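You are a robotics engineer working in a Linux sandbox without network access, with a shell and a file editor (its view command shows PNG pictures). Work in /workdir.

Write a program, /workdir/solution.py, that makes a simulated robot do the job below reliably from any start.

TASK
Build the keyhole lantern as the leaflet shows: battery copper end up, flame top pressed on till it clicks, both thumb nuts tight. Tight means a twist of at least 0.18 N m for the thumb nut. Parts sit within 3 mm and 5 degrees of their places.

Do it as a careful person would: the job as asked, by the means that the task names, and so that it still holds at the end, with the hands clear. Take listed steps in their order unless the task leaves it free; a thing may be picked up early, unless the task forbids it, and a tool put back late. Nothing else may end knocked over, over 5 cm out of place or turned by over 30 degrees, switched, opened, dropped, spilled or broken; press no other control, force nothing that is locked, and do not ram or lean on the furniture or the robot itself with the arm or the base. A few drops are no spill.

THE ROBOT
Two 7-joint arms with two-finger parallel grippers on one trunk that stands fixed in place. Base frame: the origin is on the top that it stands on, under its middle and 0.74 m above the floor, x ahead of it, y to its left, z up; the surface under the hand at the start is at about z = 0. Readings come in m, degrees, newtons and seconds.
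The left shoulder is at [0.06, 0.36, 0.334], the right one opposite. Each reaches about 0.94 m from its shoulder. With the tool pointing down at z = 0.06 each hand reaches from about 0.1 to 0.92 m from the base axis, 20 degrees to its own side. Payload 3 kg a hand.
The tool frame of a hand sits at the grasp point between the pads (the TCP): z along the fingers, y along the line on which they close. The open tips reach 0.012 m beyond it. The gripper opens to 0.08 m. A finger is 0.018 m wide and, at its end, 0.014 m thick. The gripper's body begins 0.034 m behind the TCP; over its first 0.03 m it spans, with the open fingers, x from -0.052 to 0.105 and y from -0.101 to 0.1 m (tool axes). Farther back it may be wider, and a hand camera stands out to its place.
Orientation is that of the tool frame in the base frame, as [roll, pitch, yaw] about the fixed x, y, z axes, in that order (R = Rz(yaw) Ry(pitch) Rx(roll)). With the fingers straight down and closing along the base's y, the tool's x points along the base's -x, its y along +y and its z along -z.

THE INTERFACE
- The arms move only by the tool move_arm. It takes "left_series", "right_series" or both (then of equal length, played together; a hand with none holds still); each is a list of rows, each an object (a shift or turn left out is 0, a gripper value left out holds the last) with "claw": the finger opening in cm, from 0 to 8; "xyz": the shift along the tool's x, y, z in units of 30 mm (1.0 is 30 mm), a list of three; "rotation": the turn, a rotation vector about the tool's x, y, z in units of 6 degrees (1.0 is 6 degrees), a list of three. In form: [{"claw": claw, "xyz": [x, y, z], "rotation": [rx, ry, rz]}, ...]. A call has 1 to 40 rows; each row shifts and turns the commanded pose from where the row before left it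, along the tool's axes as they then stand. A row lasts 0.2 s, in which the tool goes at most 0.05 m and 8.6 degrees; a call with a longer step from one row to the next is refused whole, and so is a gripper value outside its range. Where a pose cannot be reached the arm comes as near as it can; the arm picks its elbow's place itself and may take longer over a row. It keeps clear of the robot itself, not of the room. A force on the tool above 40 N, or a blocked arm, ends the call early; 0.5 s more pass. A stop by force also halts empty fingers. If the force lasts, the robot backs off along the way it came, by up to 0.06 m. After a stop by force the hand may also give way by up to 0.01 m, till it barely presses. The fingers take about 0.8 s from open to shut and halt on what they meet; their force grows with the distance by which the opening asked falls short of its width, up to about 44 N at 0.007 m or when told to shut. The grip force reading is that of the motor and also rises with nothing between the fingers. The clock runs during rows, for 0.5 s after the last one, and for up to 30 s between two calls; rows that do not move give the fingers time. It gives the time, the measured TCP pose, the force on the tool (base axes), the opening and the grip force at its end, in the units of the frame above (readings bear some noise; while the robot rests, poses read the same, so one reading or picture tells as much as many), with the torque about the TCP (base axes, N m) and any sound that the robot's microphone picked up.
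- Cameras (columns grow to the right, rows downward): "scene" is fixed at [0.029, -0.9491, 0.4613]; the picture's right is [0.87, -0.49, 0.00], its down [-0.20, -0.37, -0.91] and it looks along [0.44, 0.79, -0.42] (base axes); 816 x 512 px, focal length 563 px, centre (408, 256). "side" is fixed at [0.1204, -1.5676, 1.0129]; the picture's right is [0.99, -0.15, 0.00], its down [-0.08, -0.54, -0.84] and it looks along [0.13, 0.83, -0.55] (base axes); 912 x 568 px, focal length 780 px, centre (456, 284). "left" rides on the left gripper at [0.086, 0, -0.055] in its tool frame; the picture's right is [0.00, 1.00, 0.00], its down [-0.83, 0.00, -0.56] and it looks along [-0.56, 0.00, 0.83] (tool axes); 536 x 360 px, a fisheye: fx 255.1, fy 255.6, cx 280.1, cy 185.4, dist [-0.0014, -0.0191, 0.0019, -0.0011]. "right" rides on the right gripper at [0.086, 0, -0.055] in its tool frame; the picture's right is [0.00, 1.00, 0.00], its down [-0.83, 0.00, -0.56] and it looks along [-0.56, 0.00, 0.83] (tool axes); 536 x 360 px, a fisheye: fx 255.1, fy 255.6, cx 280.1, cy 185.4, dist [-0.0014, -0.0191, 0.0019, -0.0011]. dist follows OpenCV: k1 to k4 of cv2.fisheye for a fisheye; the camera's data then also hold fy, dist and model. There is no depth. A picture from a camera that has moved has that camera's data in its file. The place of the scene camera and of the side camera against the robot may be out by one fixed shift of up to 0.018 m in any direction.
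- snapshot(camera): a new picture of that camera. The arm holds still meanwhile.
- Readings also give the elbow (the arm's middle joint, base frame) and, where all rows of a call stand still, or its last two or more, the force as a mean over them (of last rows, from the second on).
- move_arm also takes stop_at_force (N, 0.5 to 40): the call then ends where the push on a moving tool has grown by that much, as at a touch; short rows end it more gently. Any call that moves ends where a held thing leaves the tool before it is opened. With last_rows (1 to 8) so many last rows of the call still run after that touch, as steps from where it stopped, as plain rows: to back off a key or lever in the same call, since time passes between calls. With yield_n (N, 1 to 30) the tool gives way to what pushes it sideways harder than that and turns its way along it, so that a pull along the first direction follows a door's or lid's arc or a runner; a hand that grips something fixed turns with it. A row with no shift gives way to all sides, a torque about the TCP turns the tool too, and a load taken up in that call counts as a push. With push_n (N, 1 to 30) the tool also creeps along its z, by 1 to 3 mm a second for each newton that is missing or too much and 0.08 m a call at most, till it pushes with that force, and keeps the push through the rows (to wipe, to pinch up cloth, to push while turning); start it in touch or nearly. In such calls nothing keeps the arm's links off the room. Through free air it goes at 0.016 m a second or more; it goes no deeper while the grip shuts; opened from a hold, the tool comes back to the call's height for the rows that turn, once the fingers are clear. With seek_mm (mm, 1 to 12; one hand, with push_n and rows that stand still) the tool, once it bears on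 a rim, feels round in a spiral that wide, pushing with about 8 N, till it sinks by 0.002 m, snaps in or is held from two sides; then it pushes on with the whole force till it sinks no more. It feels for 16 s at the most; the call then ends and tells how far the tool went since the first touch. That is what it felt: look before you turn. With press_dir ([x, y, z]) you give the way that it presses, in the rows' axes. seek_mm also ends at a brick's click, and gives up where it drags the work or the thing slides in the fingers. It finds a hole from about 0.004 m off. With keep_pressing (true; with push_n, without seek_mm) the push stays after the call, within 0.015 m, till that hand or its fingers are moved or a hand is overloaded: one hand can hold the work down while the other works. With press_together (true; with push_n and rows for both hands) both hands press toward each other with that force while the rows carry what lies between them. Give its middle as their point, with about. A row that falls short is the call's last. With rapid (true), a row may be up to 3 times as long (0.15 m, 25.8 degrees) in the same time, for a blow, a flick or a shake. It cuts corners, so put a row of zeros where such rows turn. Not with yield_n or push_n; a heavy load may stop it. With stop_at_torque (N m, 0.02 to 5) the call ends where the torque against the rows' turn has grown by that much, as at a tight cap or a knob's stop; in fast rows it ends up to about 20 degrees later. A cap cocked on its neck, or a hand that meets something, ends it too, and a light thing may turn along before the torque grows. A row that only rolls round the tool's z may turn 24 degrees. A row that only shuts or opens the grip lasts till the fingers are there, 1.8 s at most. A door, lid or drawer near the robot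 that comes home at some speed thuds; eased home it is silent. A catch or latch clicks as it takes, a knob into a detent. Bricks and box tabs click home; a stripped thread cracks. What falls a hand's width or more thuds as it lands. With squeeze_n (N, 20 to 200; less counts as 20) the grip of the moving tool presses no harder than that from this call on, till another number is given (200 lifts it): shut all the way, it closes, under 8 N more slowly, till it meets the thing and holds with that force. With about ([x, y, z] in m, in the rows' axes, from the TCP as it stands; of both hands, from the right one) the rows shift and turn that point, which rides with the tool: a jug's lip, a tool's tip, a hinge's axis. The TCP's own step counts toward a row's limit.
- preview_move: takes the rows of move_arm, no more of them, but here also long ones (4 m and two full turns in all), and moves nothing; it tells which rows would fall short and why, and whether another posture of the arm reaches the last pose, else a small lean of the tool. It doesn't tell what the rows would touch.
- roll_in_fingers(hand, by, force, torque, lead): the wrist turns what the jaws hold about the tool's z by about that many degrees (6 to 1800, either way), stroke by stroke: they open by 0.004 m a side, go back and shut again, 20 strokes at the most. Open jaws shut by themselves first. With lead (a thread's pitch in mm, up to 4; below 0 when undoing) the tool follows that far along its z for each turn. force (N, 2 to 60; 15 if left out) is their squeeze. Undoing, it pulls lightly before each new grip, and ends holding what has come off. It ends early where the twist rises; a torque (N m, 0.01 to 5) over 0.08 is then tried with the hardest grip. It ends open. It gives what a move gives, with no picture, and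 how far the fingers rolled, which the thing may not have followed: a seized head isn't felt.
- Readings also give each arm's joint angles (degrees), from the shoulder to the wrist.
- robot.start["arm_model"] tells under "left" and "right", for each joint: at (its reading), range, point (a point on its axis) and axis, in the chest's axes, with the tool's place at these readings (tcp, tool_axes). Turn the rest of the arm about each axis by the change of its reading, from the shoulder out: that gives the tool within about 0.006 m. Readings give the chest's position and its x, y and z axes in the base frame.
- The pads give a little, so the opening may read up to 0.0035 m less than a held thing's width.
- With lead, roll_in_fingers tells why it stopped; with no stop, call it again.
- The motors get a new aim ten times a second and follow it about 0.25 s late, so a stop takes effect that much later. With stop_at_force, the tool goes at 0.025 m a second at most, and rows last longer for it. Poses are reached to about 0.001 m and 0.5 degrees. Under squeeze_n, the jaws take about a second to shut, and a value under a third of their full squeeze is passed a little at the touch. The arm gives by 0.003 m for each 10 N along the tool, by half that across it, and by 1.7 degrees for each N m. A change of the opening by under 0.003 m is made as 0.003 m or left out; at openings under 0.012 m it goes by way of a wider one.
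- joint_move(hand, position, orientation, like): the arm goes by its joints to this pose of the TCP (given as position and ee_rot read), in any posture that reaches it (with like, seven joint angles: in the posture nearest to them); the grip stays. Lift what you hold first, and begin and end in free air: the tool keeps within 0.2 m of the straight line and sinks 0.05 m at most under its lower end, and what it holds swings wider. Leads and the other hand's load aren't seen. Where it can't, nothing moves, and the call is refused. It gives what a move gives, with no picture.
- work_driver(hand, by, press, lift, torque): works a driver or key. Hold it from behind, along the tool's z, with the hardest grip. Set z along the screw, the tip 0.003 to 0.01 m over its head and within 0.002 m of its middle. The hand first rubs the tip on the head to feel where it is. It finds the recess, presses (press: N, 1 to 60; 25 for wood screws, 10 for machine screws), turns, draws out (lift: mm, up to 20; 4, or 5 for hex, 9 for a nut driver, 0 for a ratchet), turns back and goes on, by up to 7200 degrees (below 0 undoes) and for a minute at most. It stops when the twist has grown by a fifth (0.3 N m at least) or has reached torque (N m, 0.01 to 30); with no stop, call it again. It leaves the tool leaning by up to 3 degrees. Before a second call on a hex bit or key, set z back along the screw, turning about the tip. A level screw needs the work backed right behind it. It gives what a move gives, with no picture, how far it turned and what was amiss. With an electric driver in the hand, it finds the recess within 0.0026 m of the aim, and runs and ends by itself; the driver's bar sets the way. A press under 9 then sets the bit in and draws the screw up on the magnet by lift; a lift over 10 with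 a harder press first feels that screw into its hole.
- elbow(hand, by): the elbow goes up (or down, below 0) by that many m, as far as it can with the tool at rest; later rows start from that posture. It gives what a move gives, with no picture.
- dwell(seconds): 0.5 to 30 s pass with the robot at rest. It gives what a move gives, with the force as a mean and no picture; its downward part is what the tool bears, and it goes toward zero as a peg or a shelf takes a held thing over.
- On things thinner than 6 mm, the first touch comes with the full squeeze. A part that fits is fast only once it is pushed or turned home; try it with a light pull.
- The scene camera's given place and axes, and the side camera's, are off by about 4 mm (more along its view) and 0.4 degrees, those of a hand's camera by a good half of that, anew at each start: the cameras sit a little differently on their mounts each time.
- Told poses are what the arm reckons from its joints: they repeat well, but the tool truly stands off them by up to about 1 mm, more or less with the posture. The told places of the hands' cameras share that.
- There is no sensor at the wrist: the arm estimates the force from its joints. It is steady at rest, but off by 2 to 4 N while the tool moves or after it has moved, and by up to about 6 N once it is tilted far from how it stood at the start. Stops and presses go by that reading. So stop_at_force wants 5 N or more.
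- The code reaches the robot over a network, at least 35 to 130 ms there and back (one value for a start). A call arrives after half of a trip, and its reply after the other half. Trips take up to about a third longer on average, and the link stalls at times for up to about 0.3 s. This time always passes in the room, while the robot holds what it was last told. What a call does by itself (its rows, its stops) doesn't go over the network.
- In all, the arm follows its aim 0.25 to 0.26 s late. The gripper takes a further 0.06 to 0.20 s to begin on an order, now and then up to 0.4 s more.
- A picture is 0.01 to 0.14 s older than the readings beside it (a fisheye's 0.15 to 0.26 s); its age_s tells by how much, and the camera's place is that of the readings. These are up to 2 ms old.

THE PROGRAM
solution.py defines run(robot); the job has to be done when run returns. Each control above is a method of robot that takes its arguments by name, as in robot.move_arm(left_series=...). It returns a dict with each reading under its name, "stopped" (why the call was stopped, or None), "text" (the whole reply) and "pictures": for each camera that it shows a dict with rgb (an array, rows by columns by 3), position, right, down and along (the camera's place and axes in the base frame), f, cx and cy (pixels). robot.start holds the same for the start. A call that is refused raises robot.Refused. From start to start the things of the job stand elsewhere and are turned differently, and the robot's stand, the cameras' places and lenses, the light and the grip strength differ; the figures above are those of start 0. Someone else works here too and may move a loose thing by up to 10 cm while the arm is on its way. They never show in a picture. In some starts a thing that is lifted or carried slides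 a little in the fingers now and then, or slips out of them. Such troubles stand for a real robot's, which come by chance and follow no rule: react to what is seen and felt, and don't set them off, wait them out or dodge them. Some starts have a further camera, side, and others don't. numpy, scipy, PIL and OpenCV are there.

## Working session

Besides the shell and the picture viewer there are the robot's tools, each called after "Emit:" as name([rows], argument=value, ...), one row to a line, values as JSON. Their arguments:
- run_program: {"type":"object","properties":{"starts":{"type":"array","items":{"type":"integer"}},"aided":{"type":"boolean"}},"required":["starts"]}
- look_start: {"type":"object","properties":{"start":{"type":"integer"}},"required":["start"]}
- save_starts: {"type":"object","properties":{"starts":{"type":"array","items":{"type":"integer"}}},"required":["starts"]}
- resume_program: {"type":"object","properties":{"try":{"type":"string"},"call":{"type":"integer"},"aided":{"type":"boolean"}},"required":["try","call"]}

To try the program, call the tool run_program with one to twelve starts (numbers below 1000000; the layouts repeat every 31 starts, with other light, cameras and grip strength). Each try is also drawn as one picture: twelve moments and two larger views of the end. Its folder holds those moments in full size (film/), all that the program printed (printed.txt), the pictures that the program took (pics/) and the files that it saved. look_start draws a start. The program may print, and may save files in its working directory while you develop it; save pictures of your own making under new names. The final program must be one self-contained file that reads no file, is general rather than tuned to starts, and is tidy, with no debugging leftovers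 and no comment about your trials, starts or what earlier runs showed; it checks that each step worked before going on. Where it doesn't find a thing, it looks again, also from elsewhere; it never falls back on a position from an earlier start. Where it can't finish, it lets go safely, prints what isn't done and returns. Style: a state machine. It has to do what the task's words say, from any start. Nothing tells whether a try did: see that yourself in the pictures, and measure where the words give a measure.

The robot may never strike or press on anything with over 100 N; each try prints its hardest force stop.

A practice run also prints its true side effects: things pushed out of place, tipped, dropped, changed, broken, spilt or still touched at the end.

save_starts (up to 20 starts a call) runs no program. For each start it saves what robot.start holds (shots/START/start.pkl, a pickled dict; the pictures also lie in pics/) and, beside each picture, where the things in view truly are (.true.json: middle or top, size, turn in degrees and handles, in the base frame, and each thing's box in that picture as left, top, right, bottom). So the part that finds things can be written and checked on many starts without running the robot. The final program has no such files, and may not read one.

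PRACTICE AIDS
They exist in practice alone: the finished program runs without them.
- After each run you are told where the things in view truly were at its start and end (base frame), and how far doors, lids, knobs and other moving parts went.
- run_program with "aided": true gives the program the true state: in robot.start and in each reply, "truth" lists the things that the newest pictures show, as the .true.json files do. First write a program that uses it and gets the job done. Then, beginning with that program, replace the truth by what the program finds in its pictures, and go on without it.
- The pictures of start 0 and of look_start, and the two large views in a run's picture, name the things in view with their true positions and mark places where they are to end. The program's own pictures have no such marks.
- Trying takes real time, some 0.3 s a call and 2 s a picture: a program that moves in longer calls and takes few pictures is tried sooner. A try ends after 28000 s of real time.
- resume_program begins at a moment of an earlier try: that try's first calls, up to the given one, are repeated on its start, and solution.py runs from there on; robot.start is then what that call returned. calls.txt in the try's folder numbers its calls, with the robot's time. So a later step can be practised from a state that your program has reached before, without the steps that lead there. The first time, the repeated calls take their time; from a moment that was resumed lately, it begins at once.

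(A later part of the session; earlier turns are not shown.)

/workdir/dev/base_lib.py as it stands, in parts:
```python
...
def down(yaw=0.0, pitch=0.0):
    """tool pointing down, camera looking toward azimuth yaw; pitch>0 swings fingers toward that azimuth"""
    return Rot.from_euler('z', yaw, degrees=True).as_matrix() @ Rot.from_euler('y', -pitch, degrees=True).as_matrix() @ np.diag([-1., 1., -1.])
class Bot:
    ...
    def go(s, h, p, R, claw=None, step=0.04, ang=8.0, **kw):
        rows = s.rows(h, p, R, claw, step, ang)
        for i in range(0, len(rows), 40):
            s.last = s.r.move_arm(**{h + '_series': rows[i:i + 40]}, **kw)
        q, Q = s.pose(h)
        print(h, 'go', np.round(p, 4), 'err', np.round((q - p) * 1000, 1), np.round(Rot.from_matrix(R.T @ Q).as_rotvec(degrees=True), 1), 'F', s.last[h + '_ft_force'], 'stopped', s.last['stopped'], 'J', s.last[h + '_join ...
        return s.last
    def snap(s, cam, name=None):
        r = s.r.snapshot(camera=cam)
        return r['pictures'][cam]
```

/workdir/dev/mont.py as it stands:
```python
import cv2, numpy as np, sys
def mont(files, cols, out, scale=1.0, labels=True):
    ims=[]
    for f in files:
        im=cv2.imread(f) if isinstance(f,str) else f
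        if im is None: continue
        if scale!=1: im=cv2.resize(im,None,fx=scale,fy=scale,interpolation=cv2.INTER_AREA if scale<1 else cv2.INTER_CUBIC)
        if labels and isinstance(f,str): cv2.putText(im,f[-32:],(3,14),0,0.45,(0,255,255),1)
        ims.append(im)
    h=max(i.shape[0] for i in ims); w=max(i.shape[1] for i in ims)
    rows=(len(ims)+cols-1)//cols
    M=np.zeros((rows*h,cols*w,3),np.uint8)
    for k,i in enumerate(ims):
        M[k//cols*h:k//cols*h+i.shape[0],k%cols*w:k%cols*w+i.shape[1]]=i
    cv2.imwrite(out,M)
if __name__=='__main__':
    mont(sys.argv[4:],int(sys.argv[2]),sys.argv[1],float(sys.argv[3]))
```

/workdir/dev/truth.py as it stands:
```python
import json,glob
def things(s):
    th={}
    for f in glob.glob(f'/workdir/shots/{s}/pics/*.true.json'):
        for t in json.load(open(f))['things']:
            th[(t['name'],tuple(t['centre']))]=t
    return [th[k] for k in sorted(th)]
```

View /workdir/runs/003_start0/film.png

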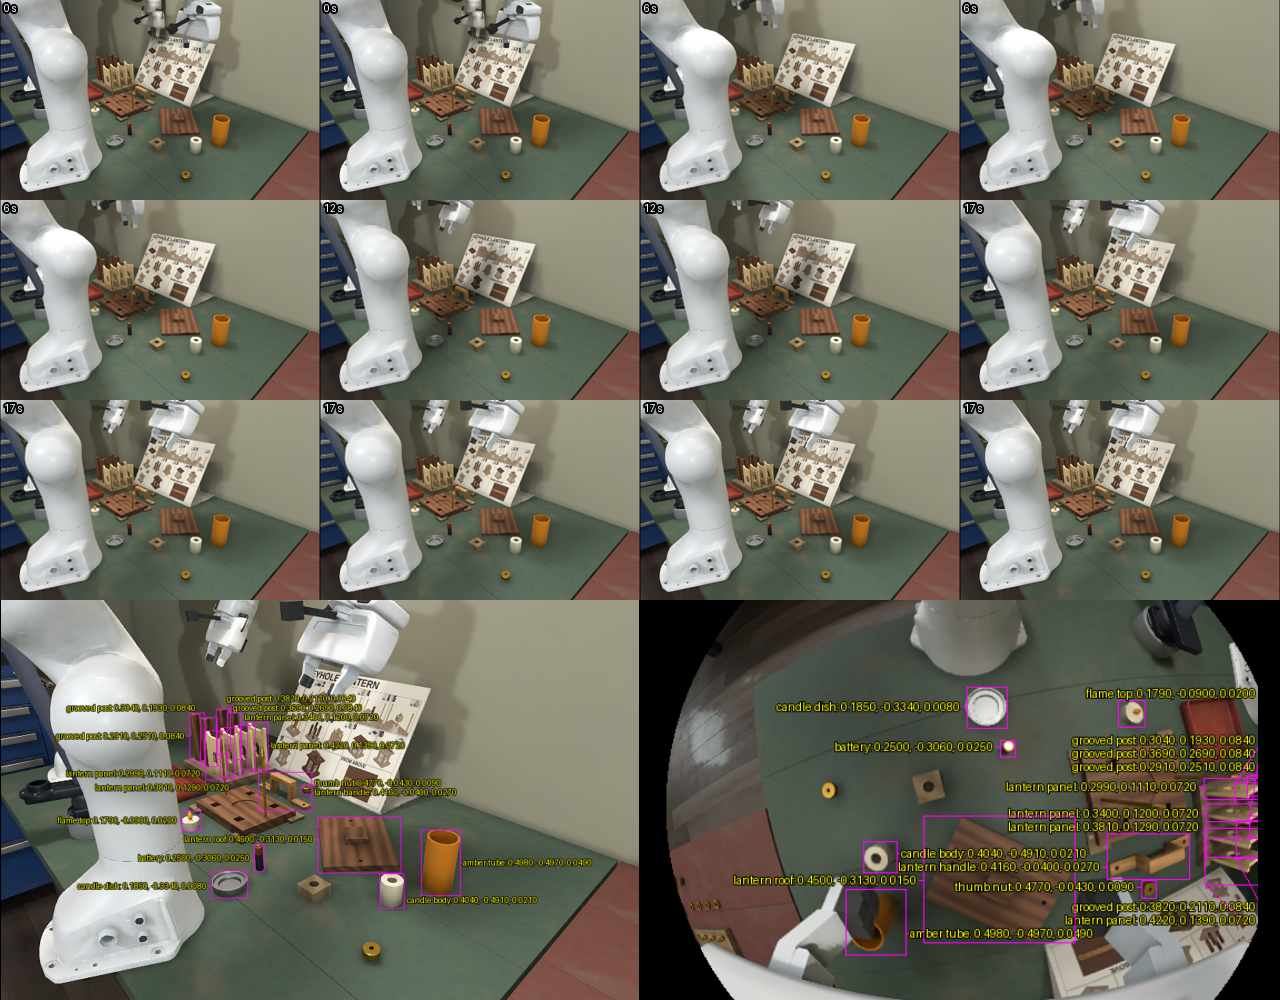

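```bash
cd /workdir; python3 - <<'E'
import cv2,sys
sys.path.insert(0,'dev')
from mont import mont
ims=[cv2.imread(f'runs/003_start0/pics/{n}.png')[::-1,::-1].copy() for n in ['008_right','010_right','012_right','003_left']]
mont(ims,2,'view/m1.png',1.9)
mont([f'runs/003_start0/pics/{n}.png' for n in ['006_right','015_right','017_right','020_left']],2,'view/m2.png',1.8)
E
```

```text
(no output)
```

View /workdir/view/m1.png

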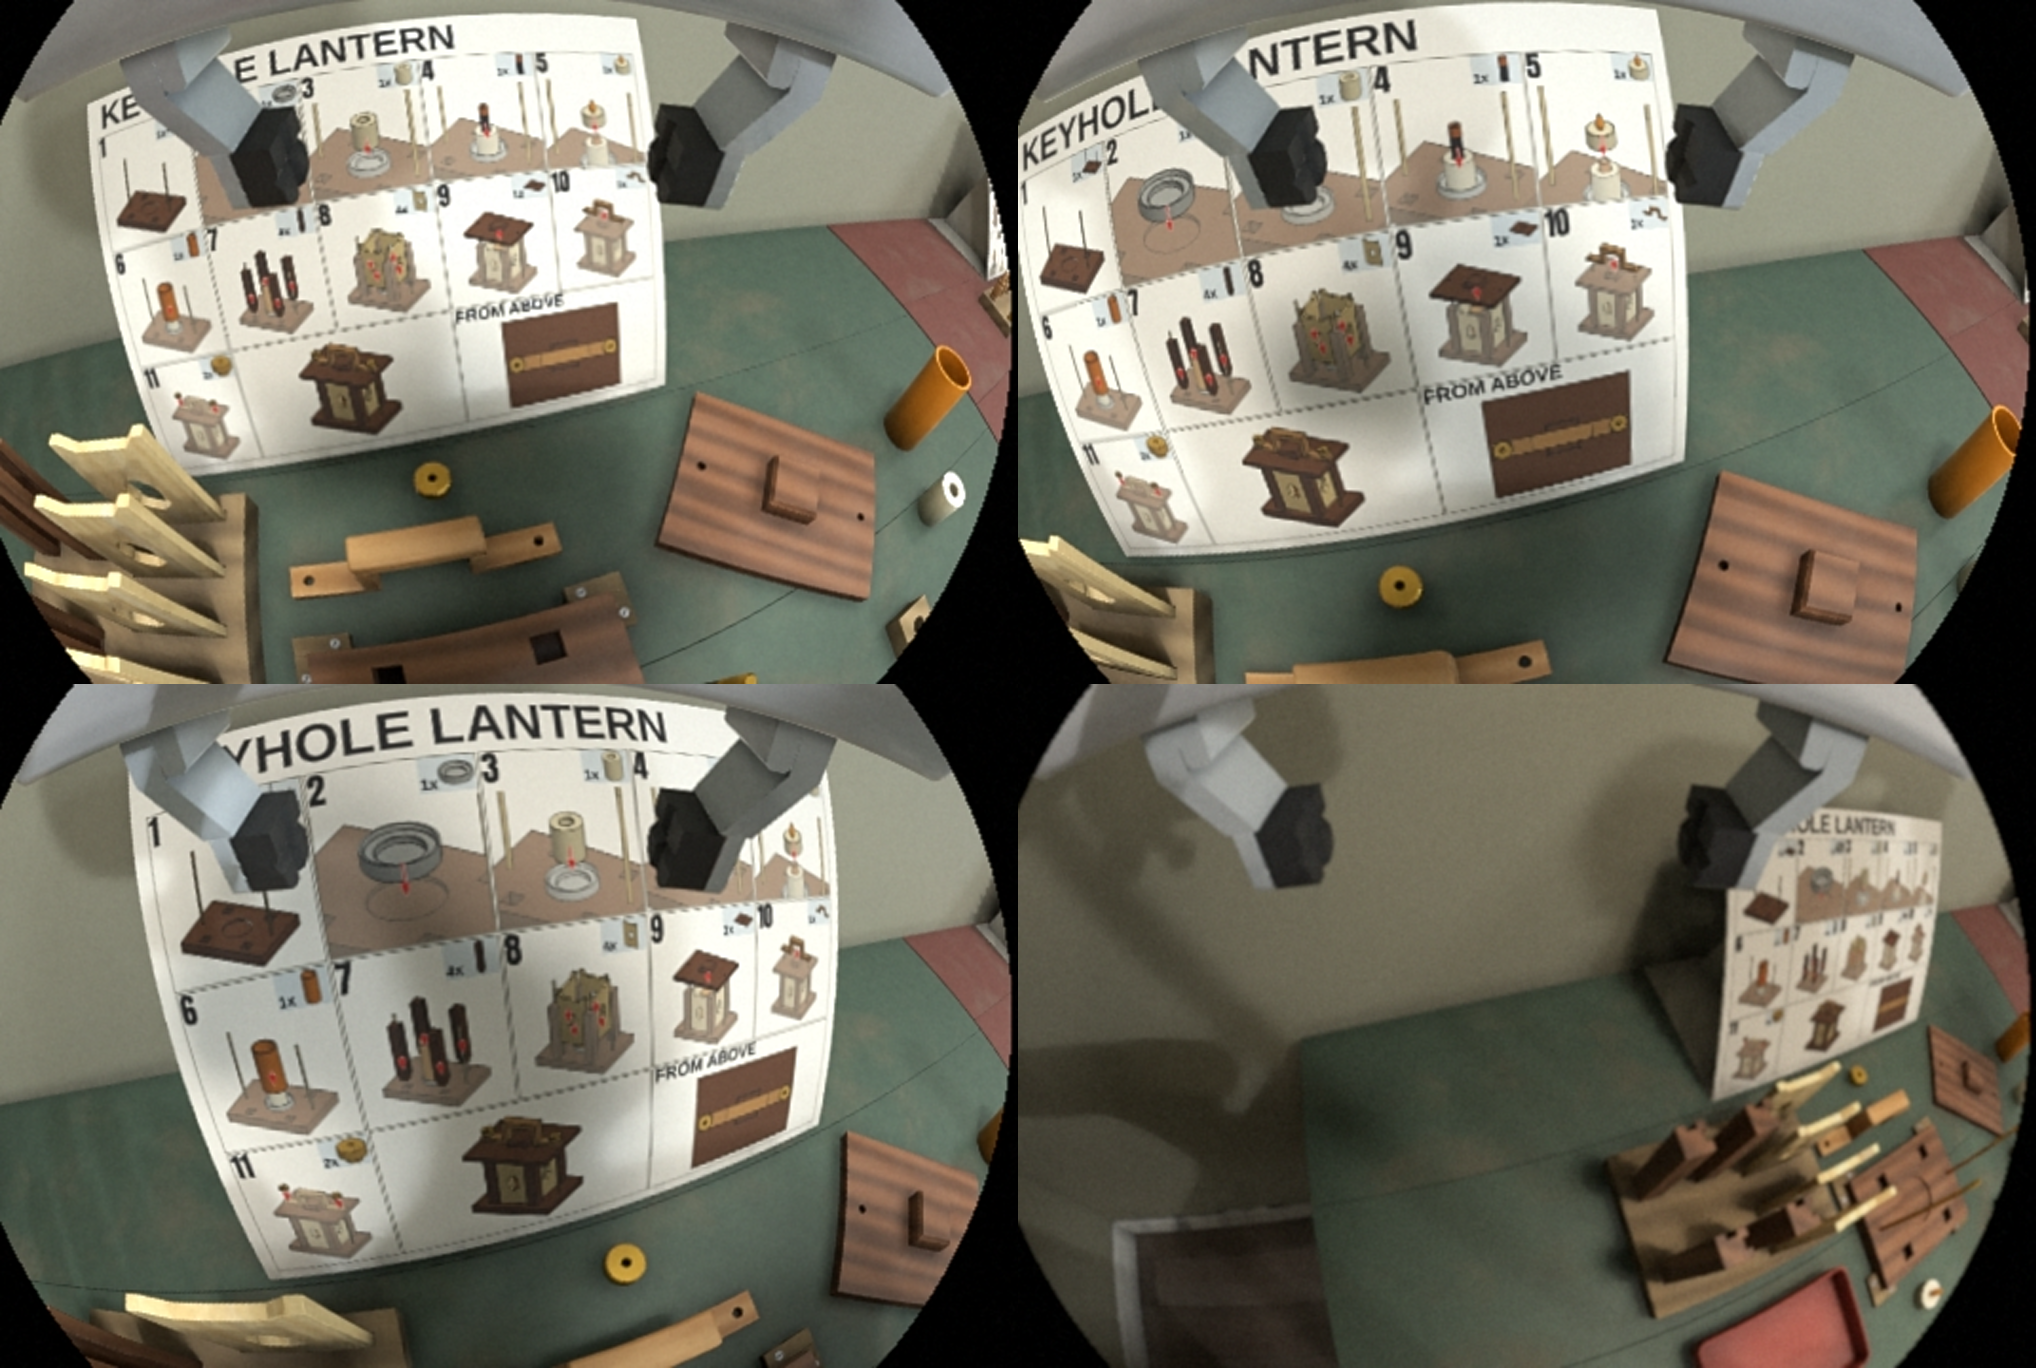

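View /workdir/view/m2.png

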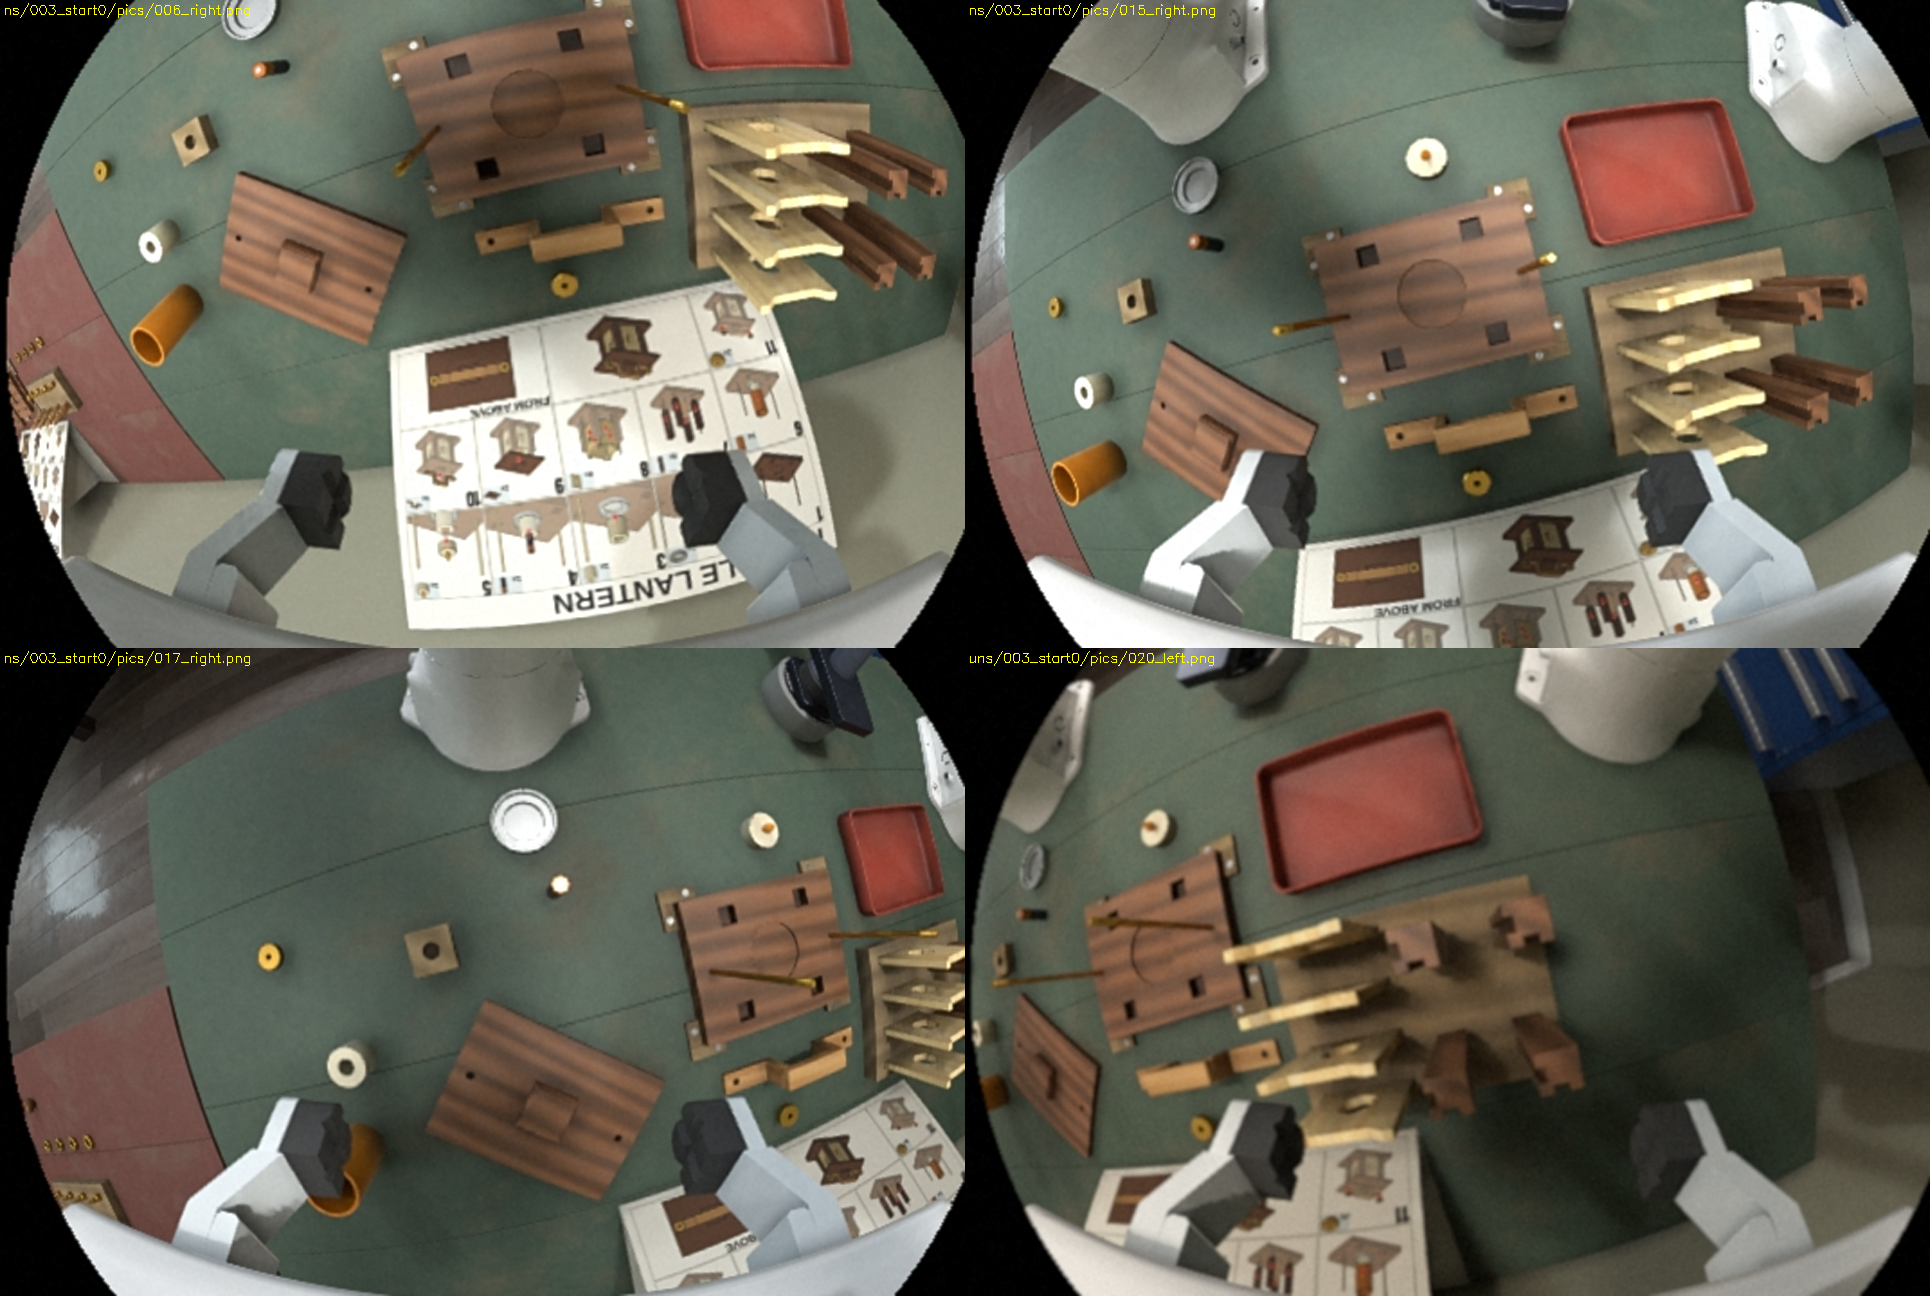

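```bash
cd /workdir
cat dev/base_lib.py > solution.py; cat >> solution.py <<'E'

def look(b, h, target, yaw, pitch, dist):
    R = down(yaw, pitch)
    ax = R @ np.array([-0.45, 0, 0.893])
    cam = np.array(target) - ax * dist
    p = cam - R @ np.array([0.086, 0, -0.055])
    b.go(h, p, R)
    b.r.dwell(seconds=0.5)
    b.snap(h)

def run(robot):
    b = Bot(robot)
    b.go('right', [0.45, -0.36, 0.35], down(0))
    b.go('left', [0.35, 0.5, 0.40], down(0))
    base=[0.29,-0.05,0.02]
    for yaw,pitch,d in [(0,-25,0.33),(0,0,0.33),(60,0,0.33),(60,-25,0.33),(120,-10,0.33),(0,-10,0.33),(-60,-10,0.33),(-100,-10,0.33)]:
        look(b,'right',base,yaw,pitch,d)
    b.snap('scene'); b.snap('side')
    rack=[0.335,0.22,0.15]
    for yaw,pitch,d in [(0,-25,0.17),(13,0,0.17),(60,0,0.17),(103,0,0.17),(103,-25,0.17)]:
        look(b,'right',rack,yaw,pitch,d)
    rack=[0.36,0.125,0.12]
    for yaw,pitch,d in [(103,0,0.2),(60,-10,0.2),(13,10,0.2)]:
        look(b,'right',rack,yaw,pitch,d)
    b.go('right', [0.35, -0.1, 0.3], down(0))
    b.go('right', [0.35, -0.3, 0.2], down(0))
    for t,ds in [([0.25,-0.32,0.02],0.15),([0.42,-0.49,0.04],0.17),([0.45,-0.313,0.02],0.17)]:
        for yaw,pitch in [(0,-20),(-60,0),(60,0)]:
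            look(b,'right',t,yaw,pitch,ds)
        b.go('right', [0.35, -0.35, 0.2], down(0))
    b.snap('scene'); b.snap('side')
E
```

```text
(no output)
```

Emit:
run_program(starts=[0])

```text
start 0: the program ran to its end; ended at 97 s after 86 calls; force stops 0; side effects: none; picture: runs/004_start0/film.png
truly, at the start (base frame, m): grooved post middle [0.291, 0.251, 0.084], turned -77.0 degrees; lantern panel middle [0.299, 0.111, 0.072], turned -77.0 degrees; grooved post middle [0.369, 0.269, 0.084], turned -77.0 degrees; lantern panel middle [0.34, 0.12, 0.072], turned -77.0 degrees; grooved post middle [0.304, 0.193, 0.084], turned -77.0 degrees; lantern panel middle [0.381, 0.129, 0.072], turned -77.0 degrees; grooved post middle [0.382, 0.211, 0.084], turned -77.0 degrees; lantern panel middle [0.422, 0.139, 0.072], turned -77.0 degrees; candle dish middle [0.185, -0.334, 0.008], turned 38.0 degrees; candle body middle [0.404, -0.491, 0.021], turned 165.0 degrees; battery middle [0.25, -0.306, 0.025], turned -126.0 degrees; amber tube middle [0.498, -0.497, 0.049], turned -173.0 degrees; lantern roof middle [0.45, -0.313, 0.015], turned -115.0 degrees; lantern handle middle [0.416, -0.04, 0.027], turned -77.0 degrees; flame top middle [0.179, -0.09, 0.02], turned 36.0 degrees; thumb nut middle [0.477, -0.043, 0.009], turned -126.0 degrees
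truly, at the end (base frame, m): grooved post middle [0.291, 0.251, 0.084], turned -77.0 degrees; lantern panel middle [0.299, 0.111, 0.072], turned -77.0 degrees; grooved post middle [0.369, 0.269, 0.084], turned -77.0 degrees; lantern panel middle [0.34, 0.12, 0.072], turned -77.0 degrees; grooved post middle [0.304, 0.193, 0.084], turned -77.0 degrees; lantern panel middle [0.381, 0.129, 0.072], turned -77.0 degrees; grooved post middle [0.382, 0.211, 0.084], turned -77.0 degrees; lantern panel middle [0.422, 0.139, 0.072], turned -77.0 degrees; candle dish middle [0.185, -0.334, 0.008], turned 38.0 degrees; candle body middle [0.404, -0.491, 0.021], turned 165.0 degrees; battery middle [0.25, -0.306, 0.025], turned -126.0 degrees; amber tube middle [0.498, -0.497, 0.049], turned -173.0 degrees; lantern roof middle [0.45, -0.313, 0.015], turned -115.0 degrees; lantern handle middle [0.416, -0.04, 0.027], turned -77.0 degrees; flame top middle [0.179, -0.09, 0.02], turned 36.0 degrees; thumb nut middle [0.477, -0.043, 0.009], turned -126.0 degrees
1.1 -0.2 -0.1] [-0.6  0.4  0.4] F [-0.5, 0.0, -0.7] stopped None J [3.6, 34.3, 63.7, 104.9, -30.3, 72.6, 18.9] t 53.2
right go [0.3352 0.1193 0.241 ] err [0.3 0.3 0.1] [-0.2 -0.1  0.1] F [-0.4, 0.7, -1.6] stopped None J [-1.9, 10.8, 64.2, 128.4, -25.6, 42.8, 66.7] t 56.4
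right go [ 0.35 -0.1   0.3 ] err [0.9 0.3 0.1] [-0.   0.  -0.4] F [-0.3, 0.4, -2.3] stopped None J [2.7, -32.0, 37.5, 148.9, 22.0, 59.4, 23.8] t 59.5
right go [ 0.35 -0.3   0.2 ] err [-0.4 -0.9 -0.2] [-0.  -0.2 -0.1] F [-0.4, 0.1, -0.5] stopped None J [-5.3, -35.4, 21.6, 172.4, 18.3, 42.4, -1.2] t 61.4
right go [ 0.2944 -0.32    0.0879] err [0.2 0.7 0.1] [-0.1  0.2  0.3] F [-0.6, 0.9, -2.3] stopped None J [-11.8, -8.1, 22.6, 171.2, 11.2, 36.8, 0.2] t 62.8
right go [ 0.2593 -0.336   0.0989] err [20.2  8.9 -5.9] [  5.8  10.  -33.3] F [-0.5, 0.9, -1.7] stopped None J [-52.8, -56.9, 87.3, 173.8, 76.8, 67.2, -15.7] t 65.9
right go [ 0.2593 -0.304   0.0989] err [ 20.2 -22.9  -5.9] [-6.2 10.9 85.7] F [0.0, 0.8, -1.6] stopped None J [-52.8, -57.4, 87.5, 173.7, 76.9, 67.7, -16.3] t 67.8
right go [ 0.35 -0.35  0.2 ] err [0.2 0.1 0.3] [-0.2  0.  -0.1] F [-1.9, 0.7, -1.5] stopped None J [-51.6, -63.1, 64.2, 168.5, 59.8, 68.6, -40.6] t 70.4
right go [ 0.462  -0.49    0.1277] err [-0.6 -0.4 -1.1] [ 0.   0.3 -0.1] F [-1.4, 1.3, -1.3] stopped None J [-116.8, -47.0, 101.9, 135.3, 43.7, 66.0, -48.8] t 71.9
right go [ 0.4248 -0.4982  0.1368] err [-0.3 -0.3  0.6] [ 0.  -0.1  0.3] F [-0.1, 0.3, -1.1] stopped None J [-101.7, -51.7, 89.9, 152.0, 69.6, 56.7, -7.4] t 75.3
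right go [ 0.4248 -0.4818  0.1368] err [ 0.5 -0.3  0.7] [-0.  -0.1 -0.4] F [-1.2, 0.5, -1.4] stopped None J [-96.9, -31.2, 87.3, 154.9, 53.5, 40.3, -116.3] t 80.2
right go [ 0.35 -0.35  0.2 ] err [-0.4  0.8 -0.5] [ 0.3 -0.2  0.4] F [0.4, 0.1, -2.4] stopped None J [-51.3, -63.6, 64.7, 168.6, 60.1, 68.5, -39.9] t 83.9
right go [ 0.492  -0.313   0.1077] err [ 0.2  0.9 -0.2] [ 0.   0.4 -0.3] F [-0.9, 0.3, -1.5] stopped None J [-99.7, -51.5, 104.8, 131.0, 52.8, 72.7, -32.5] t 85.4
right go [ 0.4548 -0.3212  0.1168] err [ 0.2 -0.6 -0. ] [-0.2 -0.1  0.2] F [-0.6, 0.8, -1.3] stopped None J [-79.0, -58.2, 94.5, 150.1, 76.6, 60.5, 15.9] t 89.0
right go [ 0.4548 -0.3048  0.1168] err [-0.3  0.3 -0.1] [-0.1  0.1 -0.2] F [0.3, -1.1, -2.6] stopped None J [-78.5, -43.7, 96.3, 150.6, 67.0, 48.3, -97.8] t 93.9
right go [ 0.35 -0.35  0.2 ] err [-1.6 -0.1 -0.4] [-0.2 -0.3  0.2] F [-1.2, 0.9, -1.6] stopped None J [-51.1, -63.5, 64.1, 168.9, 60.2, 68.6, -40.4] t 97.3
```

```bash
cd /workdir; cat runs/004_start0/printed.txt | cut -c1-190 | head -20; F=(runs/004_start0/pics/*right.png); echo ${#F[@]}; python3 dev/mont.py view/m1.png 2 1.8 ${F[@]:1:6};  python3 dev/mont.py view/m2.png 2 1.8 ${F[@]:9:8}; python3 dev/mont.py view/m3.png 2 1.8 ${F[17]} ${F[18]} ${F[20]} ${F[21]} ${F[23]} ${F[24]}
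```

```text
right go [ 0.45 -0.36  0.35] err [ 0.1 -0.1 -0.3] [-0.1 -0.   0.1] F [-0.4, -0.2, -0.6] stopped None J [-0.6, -28.7, 0.5, 144.6, 0.3, 64.0, -0.2] t 1.4
left go [0.35 0.5  0.4 ] err [ 0.4 -0.3  0.6] [-0.   0.1  0.1] F [1.0, -1.8, 1.9] stopped None J [-7.2, -45.1, -14.4, 147.2, -10.5, 77.3, -15.3] t 4.9
right go [ 0.3347 -0.05    0.2636] err [ 0.  -1.   0.5] [ 0.1  0.  -0.2] F [-1.1, 0.5, -1.5] stopped None J [17.3, -7.7, 23.7, 135.4, 19.8, 72.5, 30.6] t 8.0
right go [ 0.2275 -0.05    0.2597] err [0.2 0.7 0.3] [ 0.  -0.3  0.2] F [-0.7, 0.7, -0.7] stopped None J [27.7, -35.0, 35.3, 158.3, 24.0, 53.8, 43.4] t 10.6
right go [ 0.2588 -0.1041  0.2597] err [-0.8  0.  -0.4] [-0.2  0.1  0. ] F [-0.5, 0.0, -1.0] stopped None J [37.0, -36.9, 16.3, 163.5, 12.4, 53.0, -17.4] t 14.7
right go [ 0.3123 -0.0113  0.2636] err [ 0.2 -0.2 -0.6] [ 0.   0.3 -0. ] F [-2.0, -0.6, -1.8] stopped None J [31.4, -0.2, 23.6, 126.8, -2.1, 78.6, -4.1] t 17.2
right go [ 0.3    -0.0673  0.2669] err [-0.3  0.3 -0.1] [ 0.3 -0.1 -0.3] F [0.2, 0.3, -0.8] stopped None J [37.9, -23.5, 16.3, 152.0, -3.4, 54.3, -65.5] t 20.8
right go [ 0.2701 -0.05    0.2669] err [0.1 0.4 0.4] [-0.3  0.1  0.5] F [-0.4, -0.1, -1.5] stopped None J [24.0, -24.8, 28.1, 150.2, 22.2, 60.5, 37.2] t 25.8
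right go [ 0.28   -0.0327  0.2669] err [ 0.2 -0.7 -0. ] [ 0.4 -0.  -0.1] F [-1.7, 0.6, -1.8] stopped None J [16.4, -28.7, 36.7, 152.9, 33.7, 52.7, 88.6] t 29.1
right go [ 0.2935 -0.0304  0.2669] err [0.  0.8 0.1] [-0.1  0.1  0. ] F [0.5, 0.6, -1.0] stopped None J [-1.0, -39.9, 54.9, 153.2, 48.1, 53.4, 118.7] t 32.1
right go [0.3845 0.22   0.2337] err [-1.3 -0.2  0.5] [ 0.   0.1 -0.3] F [-2.3, -0.1, -0.9] stopped None J [16.6, 48.2, 54.4, 82.7, -15.4, 77.6, 68.5] t 36.6
right go [0.3443 0.2221 0.2468] err [ 0.9 -0.  -0.2] [ 0.2 -0.3  0. ] F [-0.8, 0.2, -1.7] stopped None J [17.7, 34.2, 55.0, 100.1, -31.6, 62.5, 70.2] t 39.1
right go [0.3398 0.2282 0.2468] err [-0.5 -0.1 -0.6] [-0.1 -0.2  0.1] F [-0.3, 0.3, -1.3] stopped None J [13.6, 39.7, 62.3, 99.0, -38.3, 65.4, 27.5] t 42.1
right go [0.3329 0.2293 0.2468] err [0.  0.2 0.8] [-0.2  0.1 -0.3] F [-0.5, 0.6, -1.6] stopped None J [10.8, 44.7, 68.5, 98.3, -44.3, 69.2, -12.2] t 45.0
right go [0.3239 0.2683 0.2337] err [-0.4  0.  -0.2] [-0.1 -0.3  0.3] F [-0.2, 0.2, -1.5] stopped None J [43.1, 56.3, 51.9, 61.3, -48.1, 103.3, -15.2] t 47.7
right go [0.3609 0.1211 0.2436] err [-0.6 -0.1  0.8] [ 0.6  0.4 -0.1] F [-0.2, 0.5, -1.4] stopped None J [-13.1, 34.2, 78.2, 118.4, -40.0, 60.5, -18.0] t 50.3
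right go [0.3688 0.1402 0.2424] err [ 1.1 -0.2 -0.1] [-0.6  0.4  0.4] F [-0.5, 0.0, -0.7] stopped None J [3.6, 34.3, 63.7, 104.9, -30.3, 72.6, 18.9] t 53.2
right go [0.3352 0.1193 0.241 ] err [0.3 0.3 0.1] [-0.2 -0.1  0.1] F [-0.4, 0.7, -1.6] stopped None J [-1.9, 10.8, 64.2, 128.4, -25.6, 42.8, 66.7] t 56.4
right go [ 0.35 -0.1   0.3 ] err [0.9 0.3 0.1] [-0.   0.  -0.4] F [-0.3, 0.4, -2.3] stopped None J [2.7, -32.0, 37.5, 148.9, 22.0, 59.4, 23.8] t 59.5
right go [ 0.35 -0.3   0.2 ] err [-0.4 -0.9 -0.2] [-0.  -0.2 -0.1] F [-0.4, 0.1, -0.5] stopped None J [-5.3, -35.4, 21.6, 172.4, 18.3, 42.4, -1.2] t 61.4
26
```

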